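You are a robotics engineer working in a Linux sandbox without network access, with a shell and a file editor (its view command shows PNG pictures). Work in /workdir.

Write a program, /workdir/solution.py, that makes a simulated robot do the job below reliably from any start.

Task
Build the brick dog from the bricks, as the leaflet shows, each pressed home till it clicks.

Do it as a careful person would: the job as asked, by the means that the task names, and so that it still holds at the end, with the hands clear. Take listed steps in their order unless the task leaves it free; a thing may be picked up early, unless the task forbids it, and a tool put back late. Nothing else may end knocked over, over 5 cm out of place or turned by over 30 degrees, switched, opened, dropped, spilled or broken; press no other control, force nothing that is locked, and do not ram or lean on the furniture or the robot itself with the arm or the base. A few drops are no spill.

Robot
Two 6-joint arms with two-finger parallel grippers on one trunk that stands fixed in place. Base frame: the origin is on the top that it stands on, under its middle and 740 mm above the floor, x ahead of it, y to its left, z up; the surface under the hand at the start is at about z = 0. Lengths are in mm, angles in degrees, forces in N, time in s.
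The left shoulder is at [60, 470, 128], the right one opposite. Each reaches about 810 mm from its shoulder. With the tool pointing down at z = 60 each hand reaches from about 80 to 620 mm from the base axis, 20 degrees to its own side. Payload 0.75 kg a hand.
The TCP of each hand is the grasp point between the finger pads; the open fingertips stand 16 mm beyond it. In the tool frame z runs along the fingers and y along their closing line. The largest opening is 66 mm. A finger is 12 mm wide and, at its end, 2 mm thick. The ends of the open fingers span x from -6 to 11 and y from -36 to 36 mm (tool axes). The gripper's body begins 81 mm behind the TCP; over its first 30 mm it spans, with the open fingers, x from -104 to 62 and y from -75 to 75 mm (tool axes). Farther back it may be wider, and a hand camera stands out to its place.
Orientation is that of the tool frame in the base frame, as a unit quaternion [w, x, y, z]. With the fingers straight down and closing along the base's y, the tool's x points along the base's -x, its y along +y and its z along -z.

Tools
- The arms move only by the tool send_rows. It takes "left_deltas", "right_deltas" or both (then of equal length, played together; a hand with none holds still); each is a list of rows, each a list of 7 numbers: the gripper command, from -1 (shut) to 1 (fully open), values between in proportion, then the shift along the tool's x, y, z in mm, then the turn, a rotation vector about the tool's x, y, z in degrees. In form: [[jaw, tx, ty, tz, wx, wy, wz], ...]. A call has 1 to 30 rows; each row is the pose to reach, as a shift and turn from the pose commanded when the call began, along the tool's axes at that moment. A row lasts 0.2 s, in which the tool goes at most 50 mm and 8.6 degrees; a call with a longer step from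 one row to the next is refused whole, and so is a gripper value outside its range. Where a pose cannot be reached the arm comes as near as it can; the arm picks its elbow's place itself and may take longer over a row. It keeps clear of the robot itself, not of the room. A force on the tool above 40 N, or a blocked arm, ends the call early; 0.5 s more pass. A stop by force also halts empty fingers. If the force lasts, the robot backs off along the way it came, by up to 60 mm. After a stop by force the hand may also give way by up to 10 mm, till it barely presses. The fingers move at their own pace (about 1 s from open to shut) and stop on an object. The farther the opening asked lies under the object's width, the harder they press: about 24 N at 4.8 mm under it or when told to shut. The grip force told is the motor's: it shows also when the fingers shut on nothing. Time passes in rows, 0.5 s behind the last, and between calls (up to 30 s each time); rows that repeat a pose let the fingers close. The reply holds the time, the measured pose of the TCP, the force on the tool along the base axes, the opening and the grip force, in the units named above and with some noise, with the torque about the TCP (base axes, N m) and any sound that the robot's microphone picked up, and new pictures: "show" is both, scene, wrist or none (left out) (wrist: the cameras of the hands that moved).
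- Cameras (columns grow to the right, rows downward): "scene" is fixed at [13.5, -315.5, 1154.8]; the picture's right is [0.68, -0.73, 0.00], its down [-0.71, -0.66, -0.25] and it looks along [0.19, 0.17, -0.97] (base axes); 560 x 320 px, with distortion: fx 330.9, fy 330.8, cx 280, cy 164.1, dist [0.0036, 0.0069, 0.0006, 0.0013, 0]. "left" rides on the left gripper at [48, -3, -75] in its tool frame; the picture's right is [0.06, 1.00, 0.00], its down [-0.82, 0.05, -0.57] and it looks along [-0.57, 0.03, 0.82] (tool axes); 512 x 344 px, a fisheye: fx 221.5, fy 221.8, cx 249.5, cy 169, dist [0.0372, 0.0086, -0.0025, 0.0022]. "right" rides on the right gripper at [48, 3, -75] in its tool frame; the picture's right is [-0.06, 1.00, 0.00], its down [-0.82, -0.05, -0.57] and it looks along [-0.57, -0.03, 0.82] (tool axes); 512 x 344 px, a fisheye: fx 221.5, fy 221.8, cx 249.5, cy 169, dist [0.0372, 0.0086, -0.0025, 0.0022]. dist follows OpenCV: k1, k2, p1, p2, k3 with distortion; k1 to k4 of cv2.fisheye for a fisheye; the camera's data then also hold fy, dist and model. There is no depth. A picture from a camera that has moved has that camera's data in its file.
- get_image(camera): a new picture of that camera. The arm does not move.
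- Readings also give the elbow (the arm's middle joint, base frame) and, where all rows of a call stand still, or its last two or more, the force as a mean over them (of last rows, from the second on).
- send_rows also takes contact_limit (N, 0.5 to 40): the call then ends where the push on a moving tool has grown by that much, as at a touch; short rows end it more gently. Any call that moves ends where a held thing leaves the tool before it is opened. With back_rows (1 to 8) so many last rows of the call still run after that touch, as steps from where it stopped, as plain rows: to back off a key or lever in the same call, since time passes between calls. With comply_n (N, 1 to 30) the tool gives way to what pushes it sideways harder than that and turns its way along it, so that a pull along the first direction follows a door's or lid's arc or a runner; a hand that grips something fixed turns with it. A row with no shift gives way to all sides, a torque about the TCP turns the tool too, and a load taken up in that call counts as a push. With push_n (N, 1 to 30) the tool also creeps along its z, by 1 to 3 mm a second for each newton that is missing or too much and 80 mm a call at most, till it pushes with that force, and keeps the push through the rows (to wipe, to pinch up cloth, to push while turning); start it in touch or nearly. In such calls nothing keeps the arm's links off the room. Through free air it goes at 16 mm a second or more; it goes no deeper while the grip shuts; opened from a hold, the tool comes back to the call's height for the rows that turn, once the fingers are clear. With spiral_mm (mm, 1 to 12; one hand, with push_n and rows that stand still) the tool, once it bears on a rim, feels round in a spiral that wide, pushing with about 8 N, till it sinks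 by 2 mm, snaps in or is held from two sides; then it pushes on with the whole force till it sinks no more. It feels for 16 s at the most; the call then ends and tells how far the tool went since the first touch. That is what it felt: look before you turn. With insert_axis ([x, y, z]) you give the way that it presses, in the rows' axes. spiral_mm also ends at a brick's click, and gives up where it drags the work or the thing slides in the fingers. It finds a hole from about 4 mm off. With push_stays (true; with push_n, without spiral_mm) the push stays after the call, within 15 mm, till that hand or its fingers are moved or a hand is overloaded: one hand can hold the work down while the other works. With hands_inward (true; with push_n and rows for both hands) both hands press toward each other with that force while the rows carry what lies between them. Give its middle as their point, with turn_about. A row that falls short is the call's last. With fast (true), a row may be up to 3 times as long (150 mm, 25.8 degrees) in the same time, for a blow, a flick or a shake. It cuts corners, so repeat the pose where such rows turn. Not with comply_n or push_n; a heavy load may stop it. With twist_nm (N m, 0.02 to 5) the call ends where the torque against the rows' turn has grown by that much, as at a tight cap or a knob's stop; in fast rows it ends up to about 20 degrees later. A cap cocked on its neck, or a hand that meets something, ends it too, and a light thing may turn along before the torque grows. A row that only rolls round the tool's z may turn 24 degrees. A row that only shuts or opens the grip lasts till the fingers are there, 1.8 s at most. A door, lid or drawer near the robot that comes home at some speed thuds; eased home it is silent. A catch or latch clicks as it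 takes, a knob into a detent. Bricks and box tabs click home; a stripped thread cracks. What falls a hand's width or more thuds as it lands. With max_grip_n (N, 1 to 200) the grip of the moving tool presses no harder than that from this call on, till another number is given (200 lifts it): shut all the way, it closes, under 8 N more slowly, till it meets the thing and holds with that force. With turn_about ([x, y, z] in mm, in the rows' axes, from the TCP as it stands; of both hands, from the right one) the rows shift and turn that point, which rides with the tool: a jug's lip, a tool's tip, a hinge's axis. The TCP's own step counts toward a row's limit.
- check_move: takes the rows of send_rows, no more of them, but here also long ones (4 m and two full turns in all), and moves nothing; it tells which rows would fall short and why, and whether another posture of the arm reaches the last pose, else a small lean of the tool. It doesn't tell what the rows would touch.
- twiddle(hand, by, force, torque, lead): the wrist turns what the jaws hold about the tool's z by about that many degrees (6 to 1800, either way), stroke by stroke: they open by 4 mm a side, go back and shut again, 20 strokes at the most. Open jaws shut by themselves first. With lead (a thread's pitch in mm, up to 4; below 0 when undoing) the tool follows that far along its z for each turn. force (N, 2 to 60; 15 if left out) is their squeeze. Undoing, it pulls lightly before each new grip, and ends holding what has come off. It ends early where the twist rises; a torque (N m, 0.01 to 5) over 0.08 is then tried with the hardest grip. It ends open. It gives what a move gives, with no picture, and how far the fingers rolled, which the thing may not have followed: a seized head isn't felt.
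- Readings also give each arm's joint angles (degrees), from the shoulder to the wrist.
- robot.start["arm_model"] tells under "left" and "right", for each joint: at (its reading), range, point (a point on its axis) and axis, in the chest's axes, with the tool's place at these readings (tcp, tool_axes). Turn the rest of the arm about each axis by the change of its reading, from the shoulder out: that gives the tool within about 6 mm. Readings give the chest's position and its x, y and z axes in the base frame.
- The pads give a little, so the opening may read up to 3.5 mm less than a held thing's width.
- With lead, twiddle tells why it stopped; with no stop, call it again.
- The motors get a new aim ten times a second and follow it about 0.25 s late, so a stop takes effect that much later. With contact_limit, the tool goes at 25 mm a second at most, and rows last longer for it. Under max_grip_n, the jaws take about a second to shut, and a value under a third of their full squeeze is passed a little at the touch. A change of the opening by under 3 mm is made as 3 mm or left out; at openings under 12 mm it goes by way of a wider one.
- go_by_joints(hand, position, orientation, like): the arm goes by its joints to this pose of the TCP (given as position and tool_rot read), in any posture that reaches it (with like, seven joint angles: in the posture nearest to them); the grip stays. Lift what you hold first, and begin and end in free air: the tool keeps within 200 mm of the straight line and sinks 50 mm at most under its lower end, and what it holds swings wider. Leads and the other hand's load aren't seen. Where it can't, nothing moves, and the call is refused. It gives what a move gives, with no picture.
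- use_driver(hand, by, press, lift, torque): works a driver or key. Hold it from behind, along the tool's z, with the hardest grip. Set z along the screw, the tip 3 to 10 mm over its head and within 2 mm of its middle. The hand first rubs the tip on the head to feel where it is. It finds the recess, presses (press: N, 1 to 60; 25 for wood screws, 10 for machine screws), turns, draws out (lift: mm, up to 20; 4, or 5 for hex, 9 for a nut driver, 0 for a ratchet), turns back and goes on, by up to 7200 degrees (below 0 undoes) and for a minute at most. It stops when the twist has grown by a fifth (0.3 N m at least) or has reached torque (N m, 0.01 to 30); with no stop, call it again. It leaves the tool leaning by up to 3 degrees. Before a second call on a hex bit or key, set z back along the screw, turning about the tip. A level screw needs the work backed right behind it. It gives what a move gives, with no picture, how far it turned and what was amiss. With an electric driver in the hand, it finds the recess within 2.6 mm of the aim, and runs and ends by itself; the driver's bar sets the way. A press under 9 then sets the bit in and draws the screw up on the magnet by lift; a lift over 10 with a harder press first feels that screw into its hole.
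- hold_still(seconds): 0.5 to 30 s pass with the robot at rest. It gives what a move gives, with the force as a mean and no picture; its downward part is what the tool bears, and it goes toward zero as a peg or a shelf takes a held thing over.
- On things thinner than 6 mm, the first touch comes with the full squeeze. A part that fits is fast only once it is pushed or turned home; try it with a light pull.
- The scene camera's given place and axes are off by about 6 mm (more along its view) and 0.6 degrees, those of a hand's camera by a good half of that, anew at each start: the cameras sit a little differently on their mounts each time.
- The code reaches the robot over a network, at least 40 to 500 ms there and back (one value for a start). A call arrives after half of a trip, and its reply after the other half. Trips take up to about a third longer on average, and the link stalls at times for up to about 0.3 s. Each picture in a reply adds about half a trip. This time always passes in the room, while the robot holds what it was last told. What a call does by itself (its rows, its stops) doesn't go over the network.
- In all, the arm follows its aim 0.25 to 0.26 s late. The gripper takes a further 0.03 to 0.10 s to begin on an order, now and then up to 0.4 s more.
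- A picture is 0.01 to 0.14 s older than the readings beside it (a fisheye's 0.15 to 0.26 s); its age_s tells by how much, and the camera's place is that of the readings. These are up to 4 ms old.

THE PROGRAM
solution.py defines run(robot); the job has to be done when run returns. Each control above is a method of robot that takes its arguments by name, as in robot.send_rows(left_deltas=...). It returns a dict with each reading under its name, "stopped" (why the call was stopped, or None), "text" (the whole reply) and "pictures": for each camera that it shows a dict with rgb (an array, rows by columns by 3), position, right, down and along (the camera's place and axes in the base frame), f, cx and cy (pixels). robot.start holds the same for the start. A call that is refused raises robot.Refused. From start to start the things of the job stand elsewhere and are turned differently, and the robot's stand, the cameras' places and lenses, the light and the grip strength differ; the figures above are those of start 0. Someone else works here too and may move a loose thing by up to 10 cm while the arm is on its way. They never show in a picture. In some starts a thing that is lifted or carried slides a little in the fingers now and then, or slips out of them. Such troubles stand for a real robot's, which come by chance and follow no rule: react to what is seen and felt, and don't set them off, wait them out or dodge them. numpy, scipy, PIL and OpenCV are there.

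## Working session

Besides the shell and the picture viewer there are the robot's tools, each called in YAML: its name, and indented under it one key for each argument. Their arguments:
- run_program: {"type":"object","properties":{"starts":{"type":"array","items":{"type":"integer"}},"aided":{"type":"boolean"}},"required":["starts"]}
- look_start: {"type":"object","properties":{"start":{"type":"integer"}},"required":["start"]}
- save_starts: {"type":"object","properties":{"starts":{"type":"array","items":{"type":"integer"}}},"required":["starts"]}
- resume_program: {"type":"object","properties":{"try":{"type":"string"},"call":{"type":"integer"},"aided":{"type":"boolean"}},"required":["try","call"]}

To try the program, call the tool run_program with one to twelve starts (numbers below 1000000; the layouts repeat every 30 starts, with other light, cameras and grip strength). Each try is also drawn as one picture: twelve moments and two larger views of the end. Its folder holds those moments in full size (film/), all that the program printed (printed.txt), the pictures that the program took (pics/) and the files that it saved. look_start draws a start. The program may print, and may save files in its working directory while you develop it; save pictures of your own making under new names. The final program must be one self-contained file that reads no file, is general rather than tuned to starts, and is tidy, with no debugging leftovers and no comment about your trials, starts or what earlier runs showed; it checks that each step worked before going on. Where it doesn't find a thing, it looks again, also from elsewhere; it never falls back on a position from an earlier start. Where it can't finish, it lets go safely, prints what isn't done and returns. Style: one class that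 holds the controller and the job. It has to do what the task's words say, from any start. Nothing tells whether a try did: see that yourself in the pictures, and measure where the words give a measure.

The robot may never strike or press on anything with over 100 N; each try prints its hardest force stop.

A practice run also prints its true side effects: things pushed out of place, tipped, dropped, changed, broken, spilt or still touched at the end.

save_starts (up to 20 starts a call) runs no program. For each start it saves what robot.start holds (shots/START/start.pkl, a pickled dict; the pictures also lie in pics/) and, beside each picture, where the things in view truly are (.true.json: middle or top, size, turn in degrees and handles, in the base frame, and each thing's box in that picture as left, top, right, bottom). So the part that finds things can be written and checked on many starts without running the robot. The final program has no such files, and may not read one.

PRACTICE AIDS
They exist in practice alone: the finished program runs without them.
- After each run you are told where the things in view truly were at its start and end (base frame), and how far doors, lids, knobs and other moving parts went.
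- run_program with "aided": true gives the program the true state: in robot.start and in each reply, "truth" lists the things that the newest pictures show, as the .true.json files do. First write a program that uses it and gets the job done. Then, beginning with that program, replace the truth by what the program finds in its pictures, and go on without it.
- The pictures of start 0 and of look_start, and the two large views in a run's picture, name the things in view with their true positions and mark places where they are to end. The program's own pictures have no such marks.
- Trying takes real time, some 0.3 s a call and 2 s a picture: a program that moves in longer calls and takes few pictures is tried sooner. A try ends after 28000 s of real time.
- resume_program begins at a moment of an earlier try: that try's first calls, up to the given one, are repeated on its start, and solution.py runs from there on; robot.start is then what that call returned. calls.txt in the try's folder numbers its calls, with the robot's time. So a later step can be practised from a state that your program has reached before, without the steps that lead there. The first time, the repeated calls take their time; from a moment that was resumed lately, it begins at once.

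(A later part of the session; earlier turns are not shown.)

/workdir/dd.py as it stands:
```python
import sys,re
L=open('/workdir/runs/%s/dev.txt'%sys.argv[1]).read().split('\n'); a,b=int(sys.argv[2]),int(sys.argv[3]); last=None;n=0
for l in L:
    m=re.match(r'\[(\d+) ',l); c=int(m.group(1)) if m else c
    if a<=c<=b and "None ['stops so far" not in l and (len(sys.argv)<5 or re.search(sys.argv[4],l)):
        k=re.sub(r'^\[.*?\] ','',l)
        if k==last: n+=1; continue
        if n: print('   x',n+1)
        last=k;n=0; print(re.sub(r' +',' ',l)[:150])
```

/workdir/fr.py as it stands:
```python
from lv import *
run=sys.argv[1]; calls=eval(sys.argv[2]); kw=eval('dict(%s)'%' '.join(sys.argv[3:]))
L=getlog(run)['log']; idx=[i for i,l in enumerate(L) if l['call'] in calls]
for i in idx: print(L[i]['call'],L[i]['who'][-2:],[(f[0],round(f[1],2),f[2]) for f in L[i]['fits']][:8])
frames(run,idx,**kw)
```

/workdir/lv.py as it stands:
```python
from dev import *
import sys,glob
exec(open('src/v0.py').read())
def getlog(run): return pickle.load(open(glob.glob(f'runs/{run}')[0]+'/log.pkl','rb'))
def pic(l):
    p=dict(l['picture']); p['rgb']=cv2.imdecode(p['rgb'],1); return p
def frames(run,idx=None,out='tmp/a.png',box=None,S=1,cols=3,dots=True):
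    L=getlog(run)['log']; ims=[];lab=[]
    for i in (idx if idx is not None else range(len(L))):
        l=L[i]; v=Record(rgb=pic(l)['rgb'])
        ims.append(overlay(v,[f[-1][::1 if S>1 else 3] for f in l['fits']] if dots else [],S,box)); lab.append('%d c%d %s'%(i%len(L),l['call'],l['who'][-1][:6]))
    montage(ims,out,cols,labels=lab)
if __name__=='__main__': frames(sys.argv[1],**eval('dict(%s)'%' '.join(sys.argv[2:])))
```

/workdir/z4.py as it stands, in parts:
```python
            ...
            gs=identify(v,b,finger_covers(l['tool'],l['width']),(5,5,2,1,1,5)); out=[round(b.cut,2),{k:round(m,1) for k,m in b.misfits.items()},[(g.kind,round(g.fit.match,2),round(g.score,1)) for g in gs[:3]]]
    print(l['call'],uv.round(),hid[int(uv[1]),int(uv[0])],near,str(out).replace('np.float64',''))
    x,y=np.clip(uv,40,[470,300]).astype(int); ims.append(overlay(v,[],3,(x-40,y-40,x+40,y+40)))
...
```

run_program:
  starts: [1,12,16,23]
  aided: true

```text
start 1: the program ran to its end; ended at 1535 s after 491 calls; force stops 0; side effects: none; picture: runs/031_start1/film.png
truly, at the start (base frame, mm): green base plate middle [322.0, -6.0, 5.0], turned -93.0 degrees; white two-by-four brick middle [179.0, -53.0, 12.0], turned -53.0 degrees; white two-by-four brick middle [424.0, -215.0, 12.0], turned 106.0 degrees; red round brick middle [326.0, -209.0, 12.0], turned -128.0 degrees; orange two-by-two brick middle [258.0, -372.0, 12.0], turned -96.0 degrees; orange two-by-two brick middle [181.0, -171.0, 12.0], turned 37.0 degrees; white two-by-eight brick middle [492.0, 328.0, 12.0], turned -110.0 degrees; orange two-by-two brick middle [115.0, -186.0, 12.0], turned 105.0 degrees; black two-by-three brick middle [443.0, -87.0, 12.0], turned -13.0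 degrees; orange two-by-three brick middle [331.0, 231.0, 12.0], turned 55.0 degrees; orange two-by-two sloped brick middle [242.0, 160.0, 12.0], turned -127.0 degrees; blue two-by-three building plate middle [99.0, -268.0, 5.0], turned 138.0 degrees; white one-by-two brick middle [364.0, 306.0, 12.0], turned 171.0 degrees; white two-by-four brick middle [230.0, -469.0, 12.0], turned 177.0 degrees; orange two-by-four brick middle [193.0, 300.0, 12.0], turned -77.0 degrees; black round plate middle [419.0, -414.0, 5.0], turned -66.0 degrees
truly, at the end (base frame, mm): 
The dog is built, and every piece has been pressed home.
parts 6 joints 5 sounds 2 t 1534.9 cpu 194

start 12: the program ran to its end; ended at 1553 s after 563 calls; force stops 0; side effects: none; picture: runs/031_start12/film.png
truly, at the start (base frame, mm): green base plate middle [153.0, -120.0, 5.0], turned -11.0 degrees; white two-by-four brick middle [318.0, -230.0, 12.0], turned -164.0 degrees; white two-by-four brick middle [103.0, -251.0, 12.0], turned -27.0 degrees; red round brick middle [428.0, -66.0, 12.0], turned 143.0 degrees; orange two-by-two brick middle [403.0, -269.0, 12.0], turned -18.0 degrees; orange two-by-two brick middle [222.0, -282.0, 12.0], turned 94.0 degrees; white two-by-eight brick middle [300.0, 214.0, 12.0], turned -102.0 degrees; orange two-by-two brick middle [352.0, -110.0, 12.0], turned -96.0 degrees; black two-by-three brick middle [387.0, 211.0, 12.0], turned 106.0 degrees; orange two-by-three brick middle [466.0, 222.0, 12.0], turned 44.0 degrees; orange two-by-two sloped brick middle [198.0, 0.0, 12.0], turned -116.0 degrees; blue two-by-three building plate middle [332.0, -424.0, 5.0], turned -26.0 degrees; white one-by-two brick middle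 [279.0, -18.0, 12.0], turned -114.0 degrees; white two-by-four brick middle [411.0, -475.0, 12.0], turned 102.0 degrees; orange two-by-four brick middle [53.0, 170.0, 12.0], turned 14.0 degrees; black round plate middle [116.0, -313.0, 5.0], turned 1.0 degrees
truly, at the end (base frame, mm): 
The dog is built, and every piece has been pressed home.
parts 6 joints 5 sounds 1 t 1553.3 cpu 213

start 16: the program ran to its end; ended at 1338 s after 524 calls; force stops 1, the hardest at 40 N; side effects: none; picture: runs/031_start16/film.png
truly, at the start (base frame, mm): green base plate middle [243.0, -102.0, 5.0], turned 134.0 degrees; white two-by-four brick middle [212.0, -262.0, 12.0], turned 99.0 degrees; white two-by-four brick middle [279.0, -309.0, 12.0], turned 59.0 degrees; red round brick middle [317.0, -539.0, 12.0], turned 161.0 degrees; orange two-by-two brick middle [395.0, -595.0, 12.0], turned 104.0 degrees; orange two-by-two brick middle [357.0, -403.0, 12.0], turned -1.0 degrees; white two-by-eight brick middle [361.0, 102.0, 12.0], turned 172.0 degrees; orange two-by-two brick middle [385.0, -257.0, 12.0], turned -48.0 degrees; black two-by-three brick middle [327.0, 265.0, 12.0], turned -41.0 degrees; orange two-by-three brick middle [151.0, 148.0, 12.0], turned 62.0 degrees; orange two-by-two sloped brick middle [467.0, -61.0, 12.0], turned 105.0 degrees; blue two-by-three building plate middle [205.0, -398.0, 5.0], turned 79.0 degrees; white one-by-two brick middle [241.0, 251.0, 12.0], turned 117.0 degrees; white two-by-four brick middle [474.0, -467.0, 12.0], turned 43.0 degrees; orange two-by-four brick middle [382.0, 177.0, 12.0], turned -133.0 degrees; black round plate middle [471.0, -212.0, 5.0], turned 21.0 degrees
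truly, at the end (base frame, mm): green base plate middle [236.0, -111.0, 5.0], turned 132.0 degrees; white two-by-four brick middle [212.0, -262.0, 12.0], turned 99.0 degrees; white two-by-four brick middle [388.0, -260.0, 12.0], turned 31.0 degrees; red round brick middle [223.0, -145.0, 18.0], turned 42.0 degrees; orange two-by-two brick middle [395.0, -595.0, 12.0], turned 104.0 degrees; orange two-by-two brick middle [357.0, -403.0, 12.0], turned -1.0 degrees; white two-by-eight brick middle [361.0, 102.0, 12.0], turned 172.0 degrees; orange two-by-two brick middle [266.0, -192.0, 18.0], turned 42.0 degrees; black two-by-three brick middle [327.0, 265.0, 12.0], turned -41.0 degrees; orange two-by-three brick middle [151.0, 148.0, 12.0], turned 62.0 degrees; orange two-by-two sloped brick middle [467.0, -61.0, 12.0], turned 105.0 degrees; blue two-by-three building plate middle [86.0, -119.0, 5.0], turned 90.0 degrees; white one-by-two brick middle [276.0, -108.0, 18.0], turned 42.0 degrees; white two-by-four brick middle [474.0, -467.0, 12.0], turned 43.0 degrees; orange two-by-four brick middle [382.0, 177.0, 12.0], turned -133.0 degrees; black round plate middle [471.0, -212.0, 5.0], turned 21.0 degrees
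The dog is built, and every piece has been pressed home.
parts 6 joints 5 sounds 5 t 1337.6 cpu 151

start 23: the program ran to its end; ended at 1294 s after 463 calls; force stops 0; side effects: none; picture: runs/031_start23/film.png
truly, at the start (base frame, mm): green base plate middle [320.0, -101.0, 5.0], turned -89.0 degrees; white two-by-four brick middle [378.0, -343.0, 12.0], turned 14.0 degrees; white two-by-four brick middle [426.0, -266.0, 12.0], turned -107.0 degrees; red round brick middle [207.0, -206.0, 12.0], turned -4.0 degrees; orange two-by-two brick middle [212.0, -120.0, 12.0], turned 14.0 degrees; orange two-by-two brick middle [235.0, -425.0, 12.0], turned -178.0 degrees; white two-by-eight brick middle [275.0, 75.0, 12.0], turned -138.0 degrees; orange two-by-two brick middle [420.0, -8.0, 12.0], turned 99.0 degrees; black two-by-three brick middle [372.0, 157.0, 12.0], turned -94.0 degrees; orange two-by-three brick middle [379.0, 57.0, 12.0], turned -67.0 degrees; orange two-by-two sloped brick middle [359.0, 231.0, 12.0], turned -39.0 degrees; blue two-by-three building plate middle [294.0, -530.0, 5.0], turned 138.0 degrees; white one-by-two brick middle [191.0, 297.0, 12.0], turned 81.0 degrees; white two-by-four brick middle [263.0, -318.0, 12.0], turned 140.0 degrees; orange two-by-four brick middle [292.0, 190.0, 12.0], turned 93.0 degrees; black round plate middle [428.0, -177.0, 5.0], turned -78.0 degrees
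truly, at the end (base frame, mm): green base plate middle [323.0, -101.0, 5.0], turned -89.0 degrees; white two-by-four brick middle [427.0, -425.0, 12.0], turned -108.0 degrees; white two-by-four brick middle [290.0, -37.0, 18.0], turned -89.0 degrees; red round brick middle [191.0, -122.0, 12.0], turned -150.0 degrees; orange two-by-two brick middle [293.0, -181.0, 18.0], turned 1.0 degrees; orange two-by-two brick middle [235.0, -425.0, 12.0], turned -178.0 degrees; white two-by-eight brick middle [275.0, 75.0, 12.0], turned -138.0 degrees; orange two-by-two brick middle [420.0, -8.0, 12.0], turned 99.0 degrees; black two-by-three brick middle [372.0, 157.0, 12.0], turned -94.0 degrees; orange two-by-three brick middle [379.0, 57.0, 12.0], turned -67.0 degrees; orange two-by-two sloped brick middle [359.0, 231.0, 12.0], turned -39.0 degrees; blue two-by-three building plate middle [443.0, -491.0, 5.0], turned 146.0 degrees; white one-by-two brick middle [211.0, -85.0, 8.0], turned -35.0 degrees; white two-by-four brick middle [263.0, -318.0, 12.0], turned 140.0 degrees; orange two-by-four brick middle [292.0, 190.0, 12.0], turned 93.0 degrees; black round plate middle [428.0, -177.0, 5.0], turned -78.0 degrees
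The dog is built, and every piece has been pressed home.
parts 6 joints 6 sounds 3 t 1293.5 cpu 142
```

```bash
cd /workdir && python dd.py 031_start1 0 600 "DROP|fallen|plan|put down|SETBACK|DONE|DEFEAT|grip|Trace|Error" | cut -c1-135 | sed 's/array//g; s/np.float64//g' | head -150
```

```text
[29 74] plan black slope [ 171.58 155.34 -177.68] left cost 0.0/0.0 (180, 0, 0, 0) 
[36 94] grip 0.47 170 [ -1.86 0.12 -0.74 0.08 -13.8 -0.08]
[38 103] DROP black slope [130. 80. 122.] [-0.06 -0.97 0.22]
[39 105] SETBACK dropped
[41 111] fallen? (([111.04, 10.35, 10.79]), ([-0.7 , -0. , -0.71, 15.84]), 0.51, (4.4))
[42 116] fallen? (([110.93, 10.22, 8.35]), ([-0.69, 0. , -0.72, 13.57]), 0.56, (5.1))
[42 116] plan black slope [110.93 10.22 0. ] left cost 6.9/6.8 (0, 1, 32) ASKEW [-0.69 0. -0.72 13.57]
[49 137] put down black slope ('FLIP', ([-0.7 , 0. , 0.71, 11.26]), 2.8)
[51 146] grip 0.57 170 [ 2.16 -0.2 -0.82 0. -2.88 -0.2 ]
[56 161] fallen? (([133.29, 81.25, 8.26]), ([-0.01, -0. , 1. , -1.37]), 0.59, (5.0))
[57 165] fallen? (([133.3 , 80.82, 8.27]), ([-0. , -0. , 1. , -1.34]), 0.65, (5.9))
[61 165] plan black slope [ 130.83 80.86 -179.79] right cost 0.2/0.0 (0, 0, 0, 0) 
[86 228] DONE 0 black slope pushes 0 pops 0 asks 8
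[86 228] plan orange 2x2 [ 111.41 -186.24 14.57] right cost 0.0/0.0 (90, 0, 0, 0) 
[94 251] DROP orange 2x2 [ 230. -260. 122.] [0.82 0. 0.57]
[95 253] SETBACK dropped
[96 258] fallen? (([ 279.41, -222.81, 13.5 ]), ([-0. , -0. , -1. , 23.1]), 0.64, (5.8))
[97 262] fallen? (([ 279.37, -222.78, 13.24]), ([ 0.01, -0. , -1. , 22.84]), 0.69, (6.3))
[97 262] plan orange 2x2 [ 279.37 -222.78 0. ] right cost 26.5/26.5 (1, 1, 16) ASKEW [ 0.01 -0. -1. 22.84]
[104 281] grip 0.58 170 [-0.26 -0.11 0.17 -0.06 -1.71 0.04]
[104 281] put down orange 2x2 ('FLIP', ([-0.86, 0. , -0.51, 23.48]), 13.1)
[105 286] grip 0.73 164 [5.1 0.01 0.24 0.13 3.26 0.17]
[110 300] fallen? (([ 218.39, -238.64, 12.19]), ([-0.06, 0.07, -1. , 21.75]), 0.69, (6.0))
[111 303] fallen? (([ 217.84, -239.53, 12.76]), ([-0.02, 0.02, -1. , 22.36]), 0.69, (5.8))
[111 303] plan orange 2x2 [ 217.84 -239.53 0. ] right cost 26.5/26.4 (1, -1, -16) ASKEW [-0.02 0.02 -1. 22.36]
[118 323] put down orange 2x2 ('FLIP', ([-0.86, -0. , -0.5 , 23.44]), 13.0)
[124 339] fallen? (([ 218.06, -281.62, 13.87]), ([-0.03, 0.11, -0.99, 23.41]), 0.76, (6.7))
[125 343] fallen? (([ 217.32, -280.83, 12.31]), ([ 0.01, 0.01, -1. , 21.91]), 0.74, (6.7))
[125 343] plan orange 2x2 [ 217.32 -280.83 0. ] right cost 26.5/26.5 (1, 1, 16) ASKEW [ 0.01 0.01 -1. 21.91]
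[132 362] grip 0.62 170 [ 0.86 -0.21 -0.64 -0.15 -1.65 0.04]
[132 362] put down orange 2x2 ('FLIP', ([-0.86, 0. , -0.51, 23.52]), 13.1)
[133 367] grip 0.72 165 [ 3.24 0.2 0.46 0.1 1.81 -0.13]
[138 381] fallen? (([ 220.2 , -235.82, 11.63]), ([-0.25, 0.08, -0.96, 20.88]), 0.71, (6.1))
[139 384] fallen? (([ 219.68, -237.45, 10.75]), ([-0.05, 0.1 , -0.99, 20.28]), 0.7, (6.0))
[139 384] plan orange 2x2 [ 219.68 -237.45 0. ] right cost 26.3/26.3 (0, 1, 16) ASKEW [-0.05 0.1 -0.99 20.28]
[146 404] grip 0.62 170 [ 0.94 -0.13 -1.29 -0.21 4.39 1.19]
[146 404] put down orange 2x2 ('FLIP', ([ 0.02, 0.86, -0.51, 23.71]), 13.1)
[151 418] DEFEAT gave up on the orange 2x2
[151 418] plan white 1x2 [361.24 308.18 81.1 ] left cost 0.8/0.4 (180, 0, -8, 0) 
[162 452] DROP white 1x2 [130. 80. 120.] [ 0.01 -0.99 0.13]
[163 454] SETBACK dropped
[165 460] fallen? None
   x 6
[173 495] fallen? (([146.27, 4.51, 19.97]), ([-0.32, 0.65, -0.69, 26.55]), 0.72, (5.6))
[174 500] fallen? None
   x 4
[184 542] fallen? (([270.07, 576.64, 17.14]), ([-0.6 , 0.12, -0.79, 24.7 ]), 0.67, (3.9))
[185 548] fallen? None
   x 10
[202 613] fallen? (([ 249.15, -464.69, 15.89]), ([-0. , 1. , -0.02, 16.07]), 0.86, (6.3))
[204 617] fallen? None
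   x 7
[218 667] DEFEAT the white 1x2 is nowhere to be seen
[218 667] plan red round [ 322.96 -210.21 -37.66] right cost 0.0/0.0 (90, 0, 0, 0) 
[226 692] DROP red round [ 330. -280. 108.] [-0. 0.96 0.29]
[227 693] SETBACK dropped
[228 697] fallen? None
[229 703] fallen? (([ 242.78, -332.64, 8.19]), ([-0.01, 0. , 1. , -1.41]), 0.56, (4.0))
[230 709] fallen? (([ 244.53, -331.66, 7.99]), ([-0. , -0. , 1. , -1.61]), 0.56, (5.5))
[230 709] plan red round [ 244.5 -331.68 28.61] right cost 0.1/0.0 (90, 0, 0, 0) 
[259 779] DONE 3 red round pushes 0 pops 0 asks 16
[267 779] plan blue plate [ 94.51 -269.32 -41.75] right cost 0.1/0.0 (180, 0, 0, 0) 
[274 800] grip 0.66 270 [ 0.18 -0.12 3.13 -0.23 -0.3 0.08]
[276 810] DROP blue plate [130. 80. 108.] [-0. -0.91 0.4 ]
[277 811] SETBACK dropped
[280 823] fallen? None
[281 829] fallen? (([144.74, 197.99, 2.3 ]), ([-0.01, -0.01, 1. , -0.9 ]), 0.57, (5.1))
[282 834] fallen? (([145.29, 196.91, 3.37]), ([0. , 0. , 1. , 0.17]), 0.48, (5.3))
[283 840] fallen? (([144.7 , 197.12, 3.61]), ([0.06, 0.23, 0.97, 0.5 ]), 0.59, (6.1))
[283 840] plan blue plate [144.7 197.12 0. ] left cost 3.2/1.4 (270, 0, -8, 0) ASKEW [0.06 0.23 0.97 0.5 ]
[293 872] put down blue plate 
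[298 885] plan blue plate [130.21 159.04 -0.02] left cost 0.1/0.0 (0, 0, 0, 0) 
[308 915] put down blue plate 
[313 931] plan blue plate [130.32 159.3 -89.9 ] left cost 0.1/0.0 (0, 0, 0, 0) 
[323 958] put down blue plate 
[328 972] plan blue plate [129.34 159.57 -89.96] left cost 0.1/0.0 (0, 0, 0, 0) 
[338 1000] put down blue plate 
[343 1013] plan blue plate [130.66 160.49 -90. ] left cost 0.1/0.0 (0, 0, 0, 0) 
[353 1041] put down blue plate 
[358 1055] plan blue plate [129.91 161.06 -90.32] left cost 0.1/0.0 (0, 0, 0, 0) 
[368 1083] DEFEAT gave up on the blue plate
[368 1083] put down blue plate 
[381 1096] plan white 2x4 [175.21 -53.77 -53.6 ] left cost 0.0/0.0 (0, 0, 0, 0) 
[389 1124] DROP white 2x4 [150. 0. 114.] [0.99 0. 0.16]
[390 1126] SETBACK dropped
[393 1137] fallen? (([129.4 , -17.84, 31.99]), ([-1. , 0.01, 0.06, 31.38]), 0.51, (4.5))
[394 1141] fallen? None
[396 1150] fallen? (([168.63, 24.92, 31.28]), ([-0.98, 0.05, -0.17, 32.9 ]), 0.8, (6.4))
[396 1150] plan white 2x4 [168.63 24.92 0. ] left cost 5.0/4.9 (1, 1, 16) ASKEW [-0.98 0.05 -0.17 32.9 ]
[400 1170] fallen? (([184.86, 25.86, 17.57]), ([-0.07, 0.27, -0.96, 26.8 ]), 0.59, (5.2))
[401 1174] fallen? (([185.29, 27.37, 13.98]), ([ 0. , 0.01, -1. , 23.58]), 0.61, (6.1))
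[401 1174] plan white 2x4 [185.29 27.37 0. ] left cost 28.7/28.7 (1, 1, 32) ASKEW [ 0. 0.01 -1. 23.58]
[408 1197] put down white 2x4 ('FLIP', ([-0.99, 0. , 0.16, 31.51]), 13.7)
[418 1230] fallen? (([230.85, 38.23, 17.53]), ([-0.01, -0.03, -1. , 27.12]), 0.59, (5.2))
[419 1233] fallen? None
   x 3
[424 1260] fallen? (([ 400.54, -182.88, 29.09]), ([ 0.58, 0.39, -0.71, 35.93]), 0.6, (4.3))
[426 1270] fallen? None
   x 7
[436 1319] fallen? (([220.63, 59.22, 37.56]), ([-0.77, 0.64, -0.08, 38.35]), 0.61, (6.3))
[437 1324] fallen? None
   x 3
[443 1354] fallen? (([224.88, 24.81, 33.8 ]), ([ 0.58, 0.28, 0.77, 26.43]), 0.83, (8.7))
[445 1364] fallen? None
   x 5
[454 1407] fallen? (([261.23, 49.64, 36.22]), ([ 0.83, 0.17, 0.54, 31.06]), 0.61, (5.1))
[455 1412] fallen? None
   x 3
[461 1436] fallen? (([326.84, 475.69, 30.81]), ([-0.73, 0.08, -0.68, 37.36]), 0.63, (6.3))
[462 1441] fallen? (([276.61, 476.82, 35.72]), ([-0.96, 0.29, -0. , 35.76]), 0.81, (8.7))
[466 1441] plan white 2x4 [276.61 476.82 0. ] left cost 6.1/6.0 (2, 1, 0) ASKEW [-0.96 0.29 -0. 35.76]
[468 1453] fallen? (([319.87, 577.59, 36.08]), ([-0.93, 0.18, 0.33, 32.9 ]), 0.88, (8.9))
[469 1458] fallen? (([329.67, 591.66, 34.13]), ([-0.68, 0.18, -0.71, 40.9 ]), 0.54, (5.3))
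[469 1458] plan white 2x4 [329.67 591.66 0. ] left cost 7.3/6.6 (1, 1, 24) ASKEW [-0.68 0.18 -0.71 40.9 ]
[471 1471] fallen? (([271.06, 587.72, 38.97]), ([-0.87, 0.04, -0.49, 43.71]), 0.59, (5.8))
[472 1475] fallen? (([261.61, 592.79, 31.38]), ([-0.7 , 0.03, -0.71, 38.22]), 0.47, (4.2))
[473 1481] fallen? (([272.84, 592.68, 38. ]), ([ 0.76, 0.13, -0.64, 44.15]), 0.42, (3.4))
[473 1481] plan white 2x4 [261.61 592.79 0. ] left cost 6.7/6.6 (1, 1, 24) ASKEW [-0.7 0.03 -0.71 38.22]
[481 1507] SETBACK the fingers missed the white 2x4
[482 1509] plan white 2x4 [261.91 599.25 0. ] left cost 5.9/5.7 (1, 1, 16) ASKEW [-0.89 -0.08 -0.44 30.18]
[489 1528] SETBACK the fingers missed the white 2x4
[489 1528] DEFEAT gave up on the white 2x4
```

```bash
cd /workdir && for s in 12 16 23; do echo == $s; python dd.py 031_start$s 0 600 "DROP|fallen|ASKEW|put down|SETBACK|DONE|DEFEAT|Trace|Error|stopped" | grep -v "dropped\|put down blue plate $" | sed 's/array//g; s/np.float64//g; s/[(),]//g; s/fallen? //; s/ASKEW.*//; s/  */ /g' | cut -c1-100 | awk '/None$/{n++;next} /^ x [0-9]/{n+=$2-1;next} {if(n)print "  None x" n; n=0; print}' | head -75; done
```

```text
== 12
[36 102] DROP black slope [ 390. -360. 122.] [ 0. -0.97 0.23]
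  None x16
[62 205] [456.25 398.88 26.17] [-0.35 -0.69 0.63 19.22] 0.77 6.4
  None x5
[69 237] [445.72 555.53 22.46] [ 0.34 0.68 0.65 17.05] 0.67 4.9
  None x3
[75 262] [361.33 450.35 21.58] [-0.17 -0.67 0.72 14.21] 0.67 5.8
  None x3
[79 282] DEFEAT the black slope is nowhere to be seen
[88 312] DROP orange 2x2 [ 350. -120. 124.] [-0. 0.99 0.16]
[90 317] [ 311.3 -186.8 16.03] [-1. 0. -0. 16.06] 0.45 2.6
[91 320] [ 310.4 -183.67 11.69] [-0. 0.01 -1. 21.29] 0.62 5.9
[91 320] plan orange 2x2 [ 310.4 -183.67 0. ] right cost 26.5/26.5 0 1 16 
[98 340] put down orange 2x2 'FLIP' [ 0.01 0.86 -0.51 23.53] 13.0
[104 358] [ 369.08 -109.21 13.37] [-0.01 -0. -1. 22.97] 0.68 6.1
[105 361] [ 369.12 -109.07 12.34] [-0. 0. -1. 21.94] 0.72 6.6
[105 361] plan orange 2x2 [ 369.12 -109.07 0. ] right cost 26.5/26.5 0 1 16 
[112 381] put down orange 2x2 'FLIP' [-0. 0.86 -0.51 23.48] 13.1
[119 402] [ 367.42 -108.66 14.08] [-0.04 0.02 -1. 23.67] 0.72 6.2
[120 405] [ 367.68 -108.4 11.85] [-0. 0. -1. 21.45] 0.7 6.4
[120 405] plan orange 2x2 [ 367.68 -108.4 0. ] right cost 26.5/26.5 0 1 16 
[127 425] put down orange 2x2 'FLIP' [-0. 0.86 -0.51 23.49] 13.1
[136 451] [ 378.3 -101.65 14.83] [-0.04 0. -1. 24.42] 0.69 5.9
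[137 454] [ 380.7 -100.24 9.21] [-0.1 0.15 -0.98 18.65] 0.7 6.2
[137 454] plan orange 2x2 [ 380.7 -100.24 0. ] right cost 26.4/26.2 0 1 8 
[144 472] put down orange 2x2 'FLIP' [ 0.01 0.86 -0.51 23.63] 13.1
[150 489] DEFEAT gave up on the orange 2x2
[158 513] DROP white 1x2 [310. -20. 134.] [-0. 0.99 0.11]
[160 519] [349.8 108.75 20.21] [-0.12 0.92 -0.38 23.87] 0.7 5.4
[162 530] [352.92 113.86 10. ] [-0.97 0.05 -0.23 12.17] 0.86 7.2
[162 530] plan white 1x2 [352.92 113.86 0. ] left cost 9.4/5.5 1 -1 -32 
[169 549] put down white 1x2 'FLIP' [-0.45 0. 0.89 5.25] 2.1
[178 580] [304.68 -19.43 11.7 ] [0.05 0.21 0.98 2.32] 0.73 6.2
[179 583] [306.19 -19.63 9.32] [-0.2 -0.09 0.98 -0.06] 0.69 5.8
[179 583] plan white 1x2 [306.19 -19.63 0. ] right cost 0.2/0.0 180 0 0 0 
[203 629] DONE 2 white 1x2 pushes 0 pops 0 asks 3
[212 656] DROP red round [310. -20. 133.] [-0.86 -0. 0.51]
[214 661] [292.22 -38.3 10.83] [-0.17 -0.01 -0.99 20.29] 0.67 5.4
[215 665] [293.64 -38.39 12.6 ] [-0.14 0.25 -0.96 21.81] 0.63 5.1
[215 665] plan red round [293.64 -38.39 0. ] left cost 21.2/21.1 2 1 40 
[218 679] plan red round [292.27 -38.96 0. ] right cost 26.1/26.1 2 1 16 
[226 707] put down red round 'FLIP' [-0.46 0.8 -0.39 23.02] 12.7
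[234 730] [310.9 -9.22 12.32] [ 0. 0. -1. 21.92] 0.7 6.2
[235 733] [310.68 -8.95 11.99] [ 0. -0. -1. 21.59] 0.64 5.7
[235 733] plan red round [310.68 -8.95 0. ] right cost 26.5/26.5 10 1 16 
[242 757] put down red round 'FLIP' [-0.46 -0.76 -0.46 24.21] 13.1
[249 779] [295.06 -31.17 14.77] [-0.87 0.5 -0.01 14.89] 0.63 5.4
[250 782] [295.28 -30.55 13.57] [-0.26 0.97 0.01 13.43] 0.65 5.8
[250 782] plan red round [295.28 -30.55 0. ] left cost 4.6/4.6 1 -1 -16 
[258 808] put down red round 'FLIP' [-0.13 0.5 0.86 8.15] 2.1
[267 838] [307.8 -17.73 8.91] [-0. 0. 1. -0.69] 0.57 5.6
[268 841] [307.69 -17.83 9.26] [-0. 0.01 1. -0.34] 0.63 6.3
[275 859] DEFEAT gave up on the red round
[275 859] put down red round 
[289 897] DROP blue plate [ 290. -420. 130.] [ 0. -0.85 0.53]
[291 904] [ 409.35 -400.3 1.22] [-0. 0.01 1. -1.98] 0.63 7.0
[292 908] [ 407.62 -400.61 3.04] [-0. 0.01 1. -0.16] 0.67 7.8
  None x2
[335 1020] reply ['stopped in row 5 right hand: the held thing left the tool; the commanded pose is 
[335 1020] SETBACK the brick has slipped out of the fingers
[339 1025] [ 366.49 -380.74 2.79] [ 0. 0. 1. -0.41] 0.59 6.6
[340 1028] [ 366.55 -380.56 3.09] [-0.01 0. 1. -0.11] 0.69 8.2
[359 1076] DEFEAT gave up on the blue plate
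[372 1110] DROP white 2x4 [ 310. -480. 116.] [ 0. -0.83 0.56]
  None x3
[378 1136] [ 386.37 -501.35 31.15] [-1. 0. -0.03 31.47] 0.6 6.4
  None x7
[391 1188] [ 116.73 -269.25 33.54] [-0.85 0.1 0.51 28.64] 0.82 7.7
  None x5
[400 1223] [ 103.38 -244.49 34.93] [-0.96 0.27 0.1 33.98] 0.66 5.2
  None x4
[406 1254] [296.15 146.85 31.05] [ 0.68 0.42 0.6 25.33] 0.72 8.1
  None x7
[421 1314] [341.6 625.91 31.07] [ 0.64 0.09 0.76 23.77] 0.72 6.4
[422 1319] [320.72 652.15 36.95] [ 0.49 0.85 -0.22 39.03] 0.34 2.3
== 16
[35 97] DROP black slope [ 90. -180. 135.] [-0.07 -0.84 0.54]
  None x6
[49 146] [266.59 -87.59 29.97] [-0.3 0.91 -0.3 32.07] 0.74 5.7
[50 150] [267.86 -83.04 18.92] [-0. 0. 1. 9.32] 0.57 5.1
[50 150] plan black slope [267.86 -83.04 0. ] right cost 0.1/0.0 0 0 0 0 
[81 207] DONE 0 black slope pushes 0 pops 0 asks 1
[90 234] DROP orange 2x2 [ 90. -220. 110.] [-0. -0.84 0.54]
  None x2
[95 255] [ 198.36 -112.24 32.54] [-1. 0.05 -0.06 33.11] 0.51 4.0
[96 261] [ 202.86 -111.1 28.11] [-1. -0. -0.05 28.62] 0.78 6.9
[96 261] plan orange 2x2 [ 202.86 -111.1 0. ] right cost 5.6/5.5 1 1 -8 
[103 280] put down orange 2x2 'FLIP' [-0.73 -0.01 0.68 11.7 ] 2.7
[110 304] [ 95.7 -178.83 10.43] [-0.08 0.13 0.99 0.94] 0.55 5.2
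[111 307] [ 96.79 -179.77 9.81] [-0. 0. 1. 0.21] 0.59 6.2
[168 405] DONE 1 orange 2x2 pushes 0 pops 0 asks 1
[179 434] DROP white 1x2 [130. 20. 139.] [ 0.91 -0. 0.42]
  None x1
[183 446] [116.04 128.35 19.84] [ 0.8 0.58 0.17 18.25] 0.83 6.0
[184 452] [115.46 128.59 7.1 ] [-0.99 -0.12 0.08 6.31] 0.85 6.8
[184 452] plan white 1x2 [115.46 128.59 0. ] left cost 6.4/4.5 1 1 8 
[193 477] put down white 1x2 'FLIP' [-0.47 -0. 0.88 3.72] 2.1
[199 495] [129.42 22.99 11.72] [-0.98 -0.01 -0.2 13.67] 0.83 6.7
[200 498] [128.97 23.71 8.31] [-1. 0. -0. 8.33] 0.71 6.3
[200 498] plan white 1x2 [128.97 23.71 0. ] left cost 4.6/4.6 1 1 16 
[207 516] put down white 1x2 'FLIP' [-0.44 -0. 0.9 3.54] 2.1
[216 542] [138.77 24.1 11.97] [-0.02 0.06 1. 2.39] 0.69 5.8
[217 544] [138.72 23.99 10.19] [-0. 0. 1. 0.59] 0.81 7.8
[258 633] DONE 2 white 1x2 pushes 0 pops 0 asks 1
[268 664] DROP red round [ 90. -220. 121.] [-0. -0.88 0.48]
[271 673] [142.28 -22. 15.18] [0.02 0.76 0.64 8.99] 0.49 3.6
[272 677] [142.19 -21.23 10.66] [-0. -0.01 -1. 20.26] 0.6 5.1
[272 677] plan red round [142.19 -21.23 0. ] left cost 26.5/26.5 10 1 16 
[283 713] put down red round 'FLIP' [-0.45 -0.78 -0.43 23.68] 13.1
[290 734] [118.14 2.09 13.07] [ 0. 0. -1. 22.67] 0.54 4.7
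[291 738] [118.25 2.38 11.71] [ 0. -0. -1. 21.31] 0.66 5.9
[291 738] plan red round [118.25 2.38 0. ] left cost 26.5/26.5 3 -1 16 
[301 769] put down red round 'FLIP' [ 0.64 -0.64 -0.43 24.39] 13.1
[309 791] [142.14 26.84 14.28] [-0.97 0.26 0.01 14.17] 0.61 5.3
[310 794] [142.4 27.08 14.12] [-0.97 0.26 0. 14.12] 0.57 5.0
[310 794] plan red round [142.4 27.08 0. ] right cost 4.6/4.6 5 -1 -16 
[319 821] put down red round 'FLIP' [-0.51 0.13 0.85 8.32] 2.1
[325 837] [ 89.9 -173.81 8.19] [-0. -0.01 1. -1.41] 0.46 4.3
[326 841] [ 89.9 -173.47 8.8 ] [-0.01 0. 1. -0.8 ] 0.49 4.7
[327 846] [ 89.6 -173.88 8.64] [-0. -0. 1. -0.96] 0.5 4.8
[352 900] DEFEAT gave up on the red round
[376 927] reply ['stopped in row 1 right hand: the force on the tool passed its limit at 40 N the re
[380 937] DROP blue plate [ 90. -220. 114.] [ 0.83 -0.07 0.55]
[383 945] [ 139.51 -238.2 2.15] [-0. -0.01 1. -1.05] 0.51 5.4
[384 948] [ 139.58 -237.87 2.07] [-0. 0. 1. -1.13] 0.54 5.7
  None x4
[458 1141] DEFEAT gave up on the blue plate
[466 1162] DROP white 2x4 [ 350. -280. 117.] [0.88 0. 0.48]
[468 1167] [ 393.83 -247.92 12.73] [ 0. -0.01 1. 3.13] 0.51 6.1
[469 1171] [ 382.66 -254.37 32.08] [-1. -0.03 0.06 31.5 ] 0.64 6.5
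[469 1171] plan white 2x4 [ 382.66 -254.37 0. ] right cost 4.3/4.2 1 1 32 
[477 1194] SETBACK the fingers missed the white 2x4
[478 1196] plan white 2x4 [ 381.21 -255.33 0. ] right cost 4.8/4.5 1 1 16 
[485 1215] SETBACK the fingers missed the white 2x4
[486 1217] plan white 2x4 [ 382.15 -246.03 0. ] right cost 5.0/4.4 1 -1 -16 
[489 1230] [ 397.06 -249.82 16.76] [ 0.09 0.07 -0.99 26.29] 0.56 5.5
[490 1234] [ 386.39 -255.3 32.88] [-1. -0. 0.05 32.35] 0.68 6.8
[490 1234] plan white 2x4 [ 386.39 -255.3 0. ] right cost 4.5/4.5 1 1 16 
[492 1245] [ 395.63 -250.37 14.42] [0.03 0.03 1. 4.83] 0.53 5.8
[493 1249] [ 386.56 -255.31 33.02] [-1. -0. 0.05 32.5 ] 0.67 6.7
[493 1249] plan white 2x4 [ 386.56 -255.31 0. ] right cost 4.5/4.5 1 1 16 
[500 1269] SETBACK the fingers missed the white 2x4
[500 1269] plan white 2x4 [ 383.89 -245.52 0. ] right cost 4.3/4.2 1 1 32 
[507 1288] SETBACK the fingers missed the white 2x4
[507 1288] plan white 2x4 [ 388.56 -254.83 0. ] right cost 4.7/4.5 1 -1 -16 
[510 1302] [ 393.75 -252.91 11.7 ] [0.07 0.12 0.99 2.18] 0.49 5.4
[511 1306] [ 393.42 -254.85 12.76] [0.04 0.06 1. 3.19] 0.6 6.6
[518 1323] DEFEAT gave up on the white 2x4
[518 1323] put down white 2x4 
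== 23
[33 91] DROP black slope [ 90. 120. 138.] [-0.87 0. 0.49]
[35 96] [95.86 24.18 10.44] [-0.7 -0. -0.72 15.57] 0.59 5.2
[37 104] [95.58 25.22 9.33] [-0.65 -0.01 -0.76 14.95] 0.73 6.3
[37 104] plan black slope [95.58 25.22 0. ] left cost 7.3/7.3 0 1 40 
[46 134] put down black slope 'FLIP' [-0.7 -0. 0.71 11.19] 2.6
[53 157] [ 84.96 118.06 9.15] [ 0.01 -0.01 1. -0.43] 0.64 5.9
[54 160] [ 84.66 118.39 9.19] [ 0. 0.01 1. -0.4 ] 0.6 5.7
[77 211] DONE 0 black slope pushes 0 pops 0 asks 0
[90 237] DROP orange 2x2 [ 90. -120. 108.] [0.83 0.01 0.56]
[93 245] [104.24 25.21 8.88] [ 0.01 -0. 1. -0.72] 0.57 5.4
[95 256] [104.24 24.81 9.26] [-0.01 0.01 1. -0.34] 0.69 7.3
[134 314] DONE 1 orange 2x2 pushes 0 pops 0 asks 16
[143 340] DROP white 1x2 [170. -80. 111.] [ 0.93 -0. 0.37]
[147 352] [176.85 -95.14 8.46] [-1. -0. 0.01 8.36] 0.87 7.9
[148 355] [176.53 -93.24 9.05] [-0.97 0.01 -0.25 11.44] 0.72 5.5
[148 355] plan white 1x2 [176.53 -93.24 0. ] right cost 5.5/5.3 1 1 24 
[153 370] SETBACK the white 1x2 is not under the fingers
[154 372] plan white 1x2 [178.03 -96.79 0. ] right cost 4.3/4.2 1 1 32 
[161 390] put down white 1x2 'FLIP' [-0.37 -0.01 0.93 3. ] 1.9
[169 413] [ 146.78 -106.46 21.9 ] [ 0.59 0.79 -0.18 23.6 ] 0.74 5.7
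[170 416] [ 148.46 -103.73 13.47] [-0.17 0.04 0.99 4.01] 0.71 6.0
[170 416] plan white 1x2 [ 148.46 -103.73 0. ] right cost 0.0/0.0 180 0 0 0 
[174 427] SETBACK the white 1x2 is not under the fingers
[175 429] plan white 1x2 [149.71 -99.93 0. ] right cost 0.4/0.0 0 0 0 0 
[244 608] SETBACK the white 1x2 does not find its studs
[245 610] put down white 1x2 
  None x1
[268 670] DEFEAT gave up on the white 1x2
[276 693] DROP red round [ 150. -220. 116.] [0.86 0. 0.51]
  None x13
[299 783] [ 195.3 -126.36 15.16] [-0.87 0.5 0.01 15.08] 0.83 4.6
  None x10
[315 844] DEFEAT the red round is nowhere to be seen
[324 869] DROP blue plate [ 350. -480. 107.] [0.83 0. 0.56]
[326 874] [ 469.31 -474.93 12.28] [-0.11 -0.07 -0.99 15.45] 0.52 4.7
[327 877] [ 472.1 -474.03 4.77] [ 0. 0. -1. 7.97] 0.76 7.9
[327 877] plan blue plate [ 472.1 -474.03 0. ] right cost 18.3/15.5 1 -1 32 
[334 900] put down blue plate 'FLIP' [ 0.99 -0. 0.15 31.08] 7.3
[344 930] [ 456.6 -496.07 3.63] [ 0.12 0.05 -0.99 6.81] 0.5 4.1
[345 933] [ 455.15 -495.6 3.88] [ 0. 0.01 -1. 7.08] 0.79 8.2
[345 933] plan blue plate [ 455.15 -495.6 0. ] right cost 19.3/15.5 1 -1 32 
[352 951] put down blue plate 'FLIP' [ 0.99 -0. 0.14 30.12] 7.2
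[362 980] [ 460.92 -495.64 1.75] [ 0.1 0.03 -0.99 4.93] 0.52 4.4
[363 983] [ 459.17 -494.62 4.3 ] [ 0. 0. -1. 7.5] 0.8 8.3
[363 983] plan blue plate [ 459.17 -494.62 0. ] right cost 18.8/15.5 1 -1 32 
[370 1002] put down blue plate 'FLIP' [ 0.99 -0. 0.15 30.74] 7.3
[378 1026] [ 442.42 -485.8 2.38] [ 0.05 0.03 -1. 5.57] 0.55 4.9
[379 1030] [ 440.94 -485.21 4.15] [ 0. 0. -1. 7.35] 0.78 8.1
[379 1030] plan blue plate [ 440.94 -485.21 0. ] right cost 19.0/15.5 1 1 32 
[387 1052] put down blue plate 'FLIP' [-0.99 0. 0.13 29.65] 7.2
[395 1075] DEFEAT gave up on the blue plate
[405 1104] DROP white 2x4 [ 370. -400. 138.] [-0. 0.97 0.25]
[408 1112] [ 282.37 -342.06 36.2 ] [ 0.93 0.19 0.32 33.12] 0.95 6.5
  None x3
[414 1140] [ 423.28 -428.45 35.52] [-0.91 0.41 -0.07 36.16] 0.64 6.9
  None x5
[421 1173] [ 220.16 -104.43 30.74] [ 0.59 0.32 0.74 23.67] 0.69 6.0
[422 1178] [214.28 -95.04 25.55] [-0.95 0.04 0.32 22.51] 0.56 3.8
[422 1178] plan white 2x4 [214.28 -95.04 0. ] right cost 3.7/3.7 1 1 24 
[424 1186] [214.06 -90.07 31.56] [-0.97 -0.04 -0.23 33.75] 0.56 4.3
[425 1189] [214.1 -86.41 23.21] [-0.95 -0.1 -0.31 26.14] 0.3 0.6
  None x4
[433 1231] [ 418.09 -389.95 36.08] [-0.63 0.75 0.2 34.19] 0.45 3.8
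  None x1
[435 1241] [ 427.61 -427.29 12.26] [0.02 0.05 1. 2.67] 0.64 6.9
[462 1288] DONE 5 white 2x4 pushes 0 pops 0 asks 19
```

```bash
cd /workdir && python fr.py 031_start1 "[165,166,167,173,393,394,396,400,418,419,420,462]" "S=1" | cut -c1-100
```

```text
165 ['look_at', 'scan'] [('base', 0.52, 2436), ('orange 2x2', 0.5, 243), ('orange 2x2', 0.56, 243), 
166 ['look_at', 'scan'] [('base', 0.54, 1691), ('orange 2x3', 0.47, 331), ('orange slope', 0.61, 197
173 ['look_at', 'scan'] [('base', 0.44, 3048), ('white 2x8', 0.52, 760), ('orange 2x2', 0.55, 254), 
393 ['look_at', 'scan'] [('base', 0.57, 6894), ('black 2x3', 0.65, 328), ('white 1x2', 0.38, 145), (
394 ['look_at', 'scan'] [('base', 0.6, 4544), ('orange slope', 0.63, 189), ('blue plate', 0.64, 280)
396 ['look_at', 'scan'] [('base', 0.61, 3339), ('FALLEN', 0.8, 171)]
400 ['look_at', 'scan'] [('base', 0.48, 7010), ('orange 2x2', 0.4, 243), ('orange 2x2', 0.52, 244), 
418 ['look_at', 'scan'] [('base', 0.45, 7721), ('orange 2x2', 0.54, 245), ('FALLEN', 0.59, 298)]
419 ['look_at', 'scan'] [('base', 0.47, 7818)]
420 ['look_at', 'scan'] [('base', 0.52, 7280)]
462 ['look_at', 'scan'] [('FALLEN', 0.81, 274)]
```

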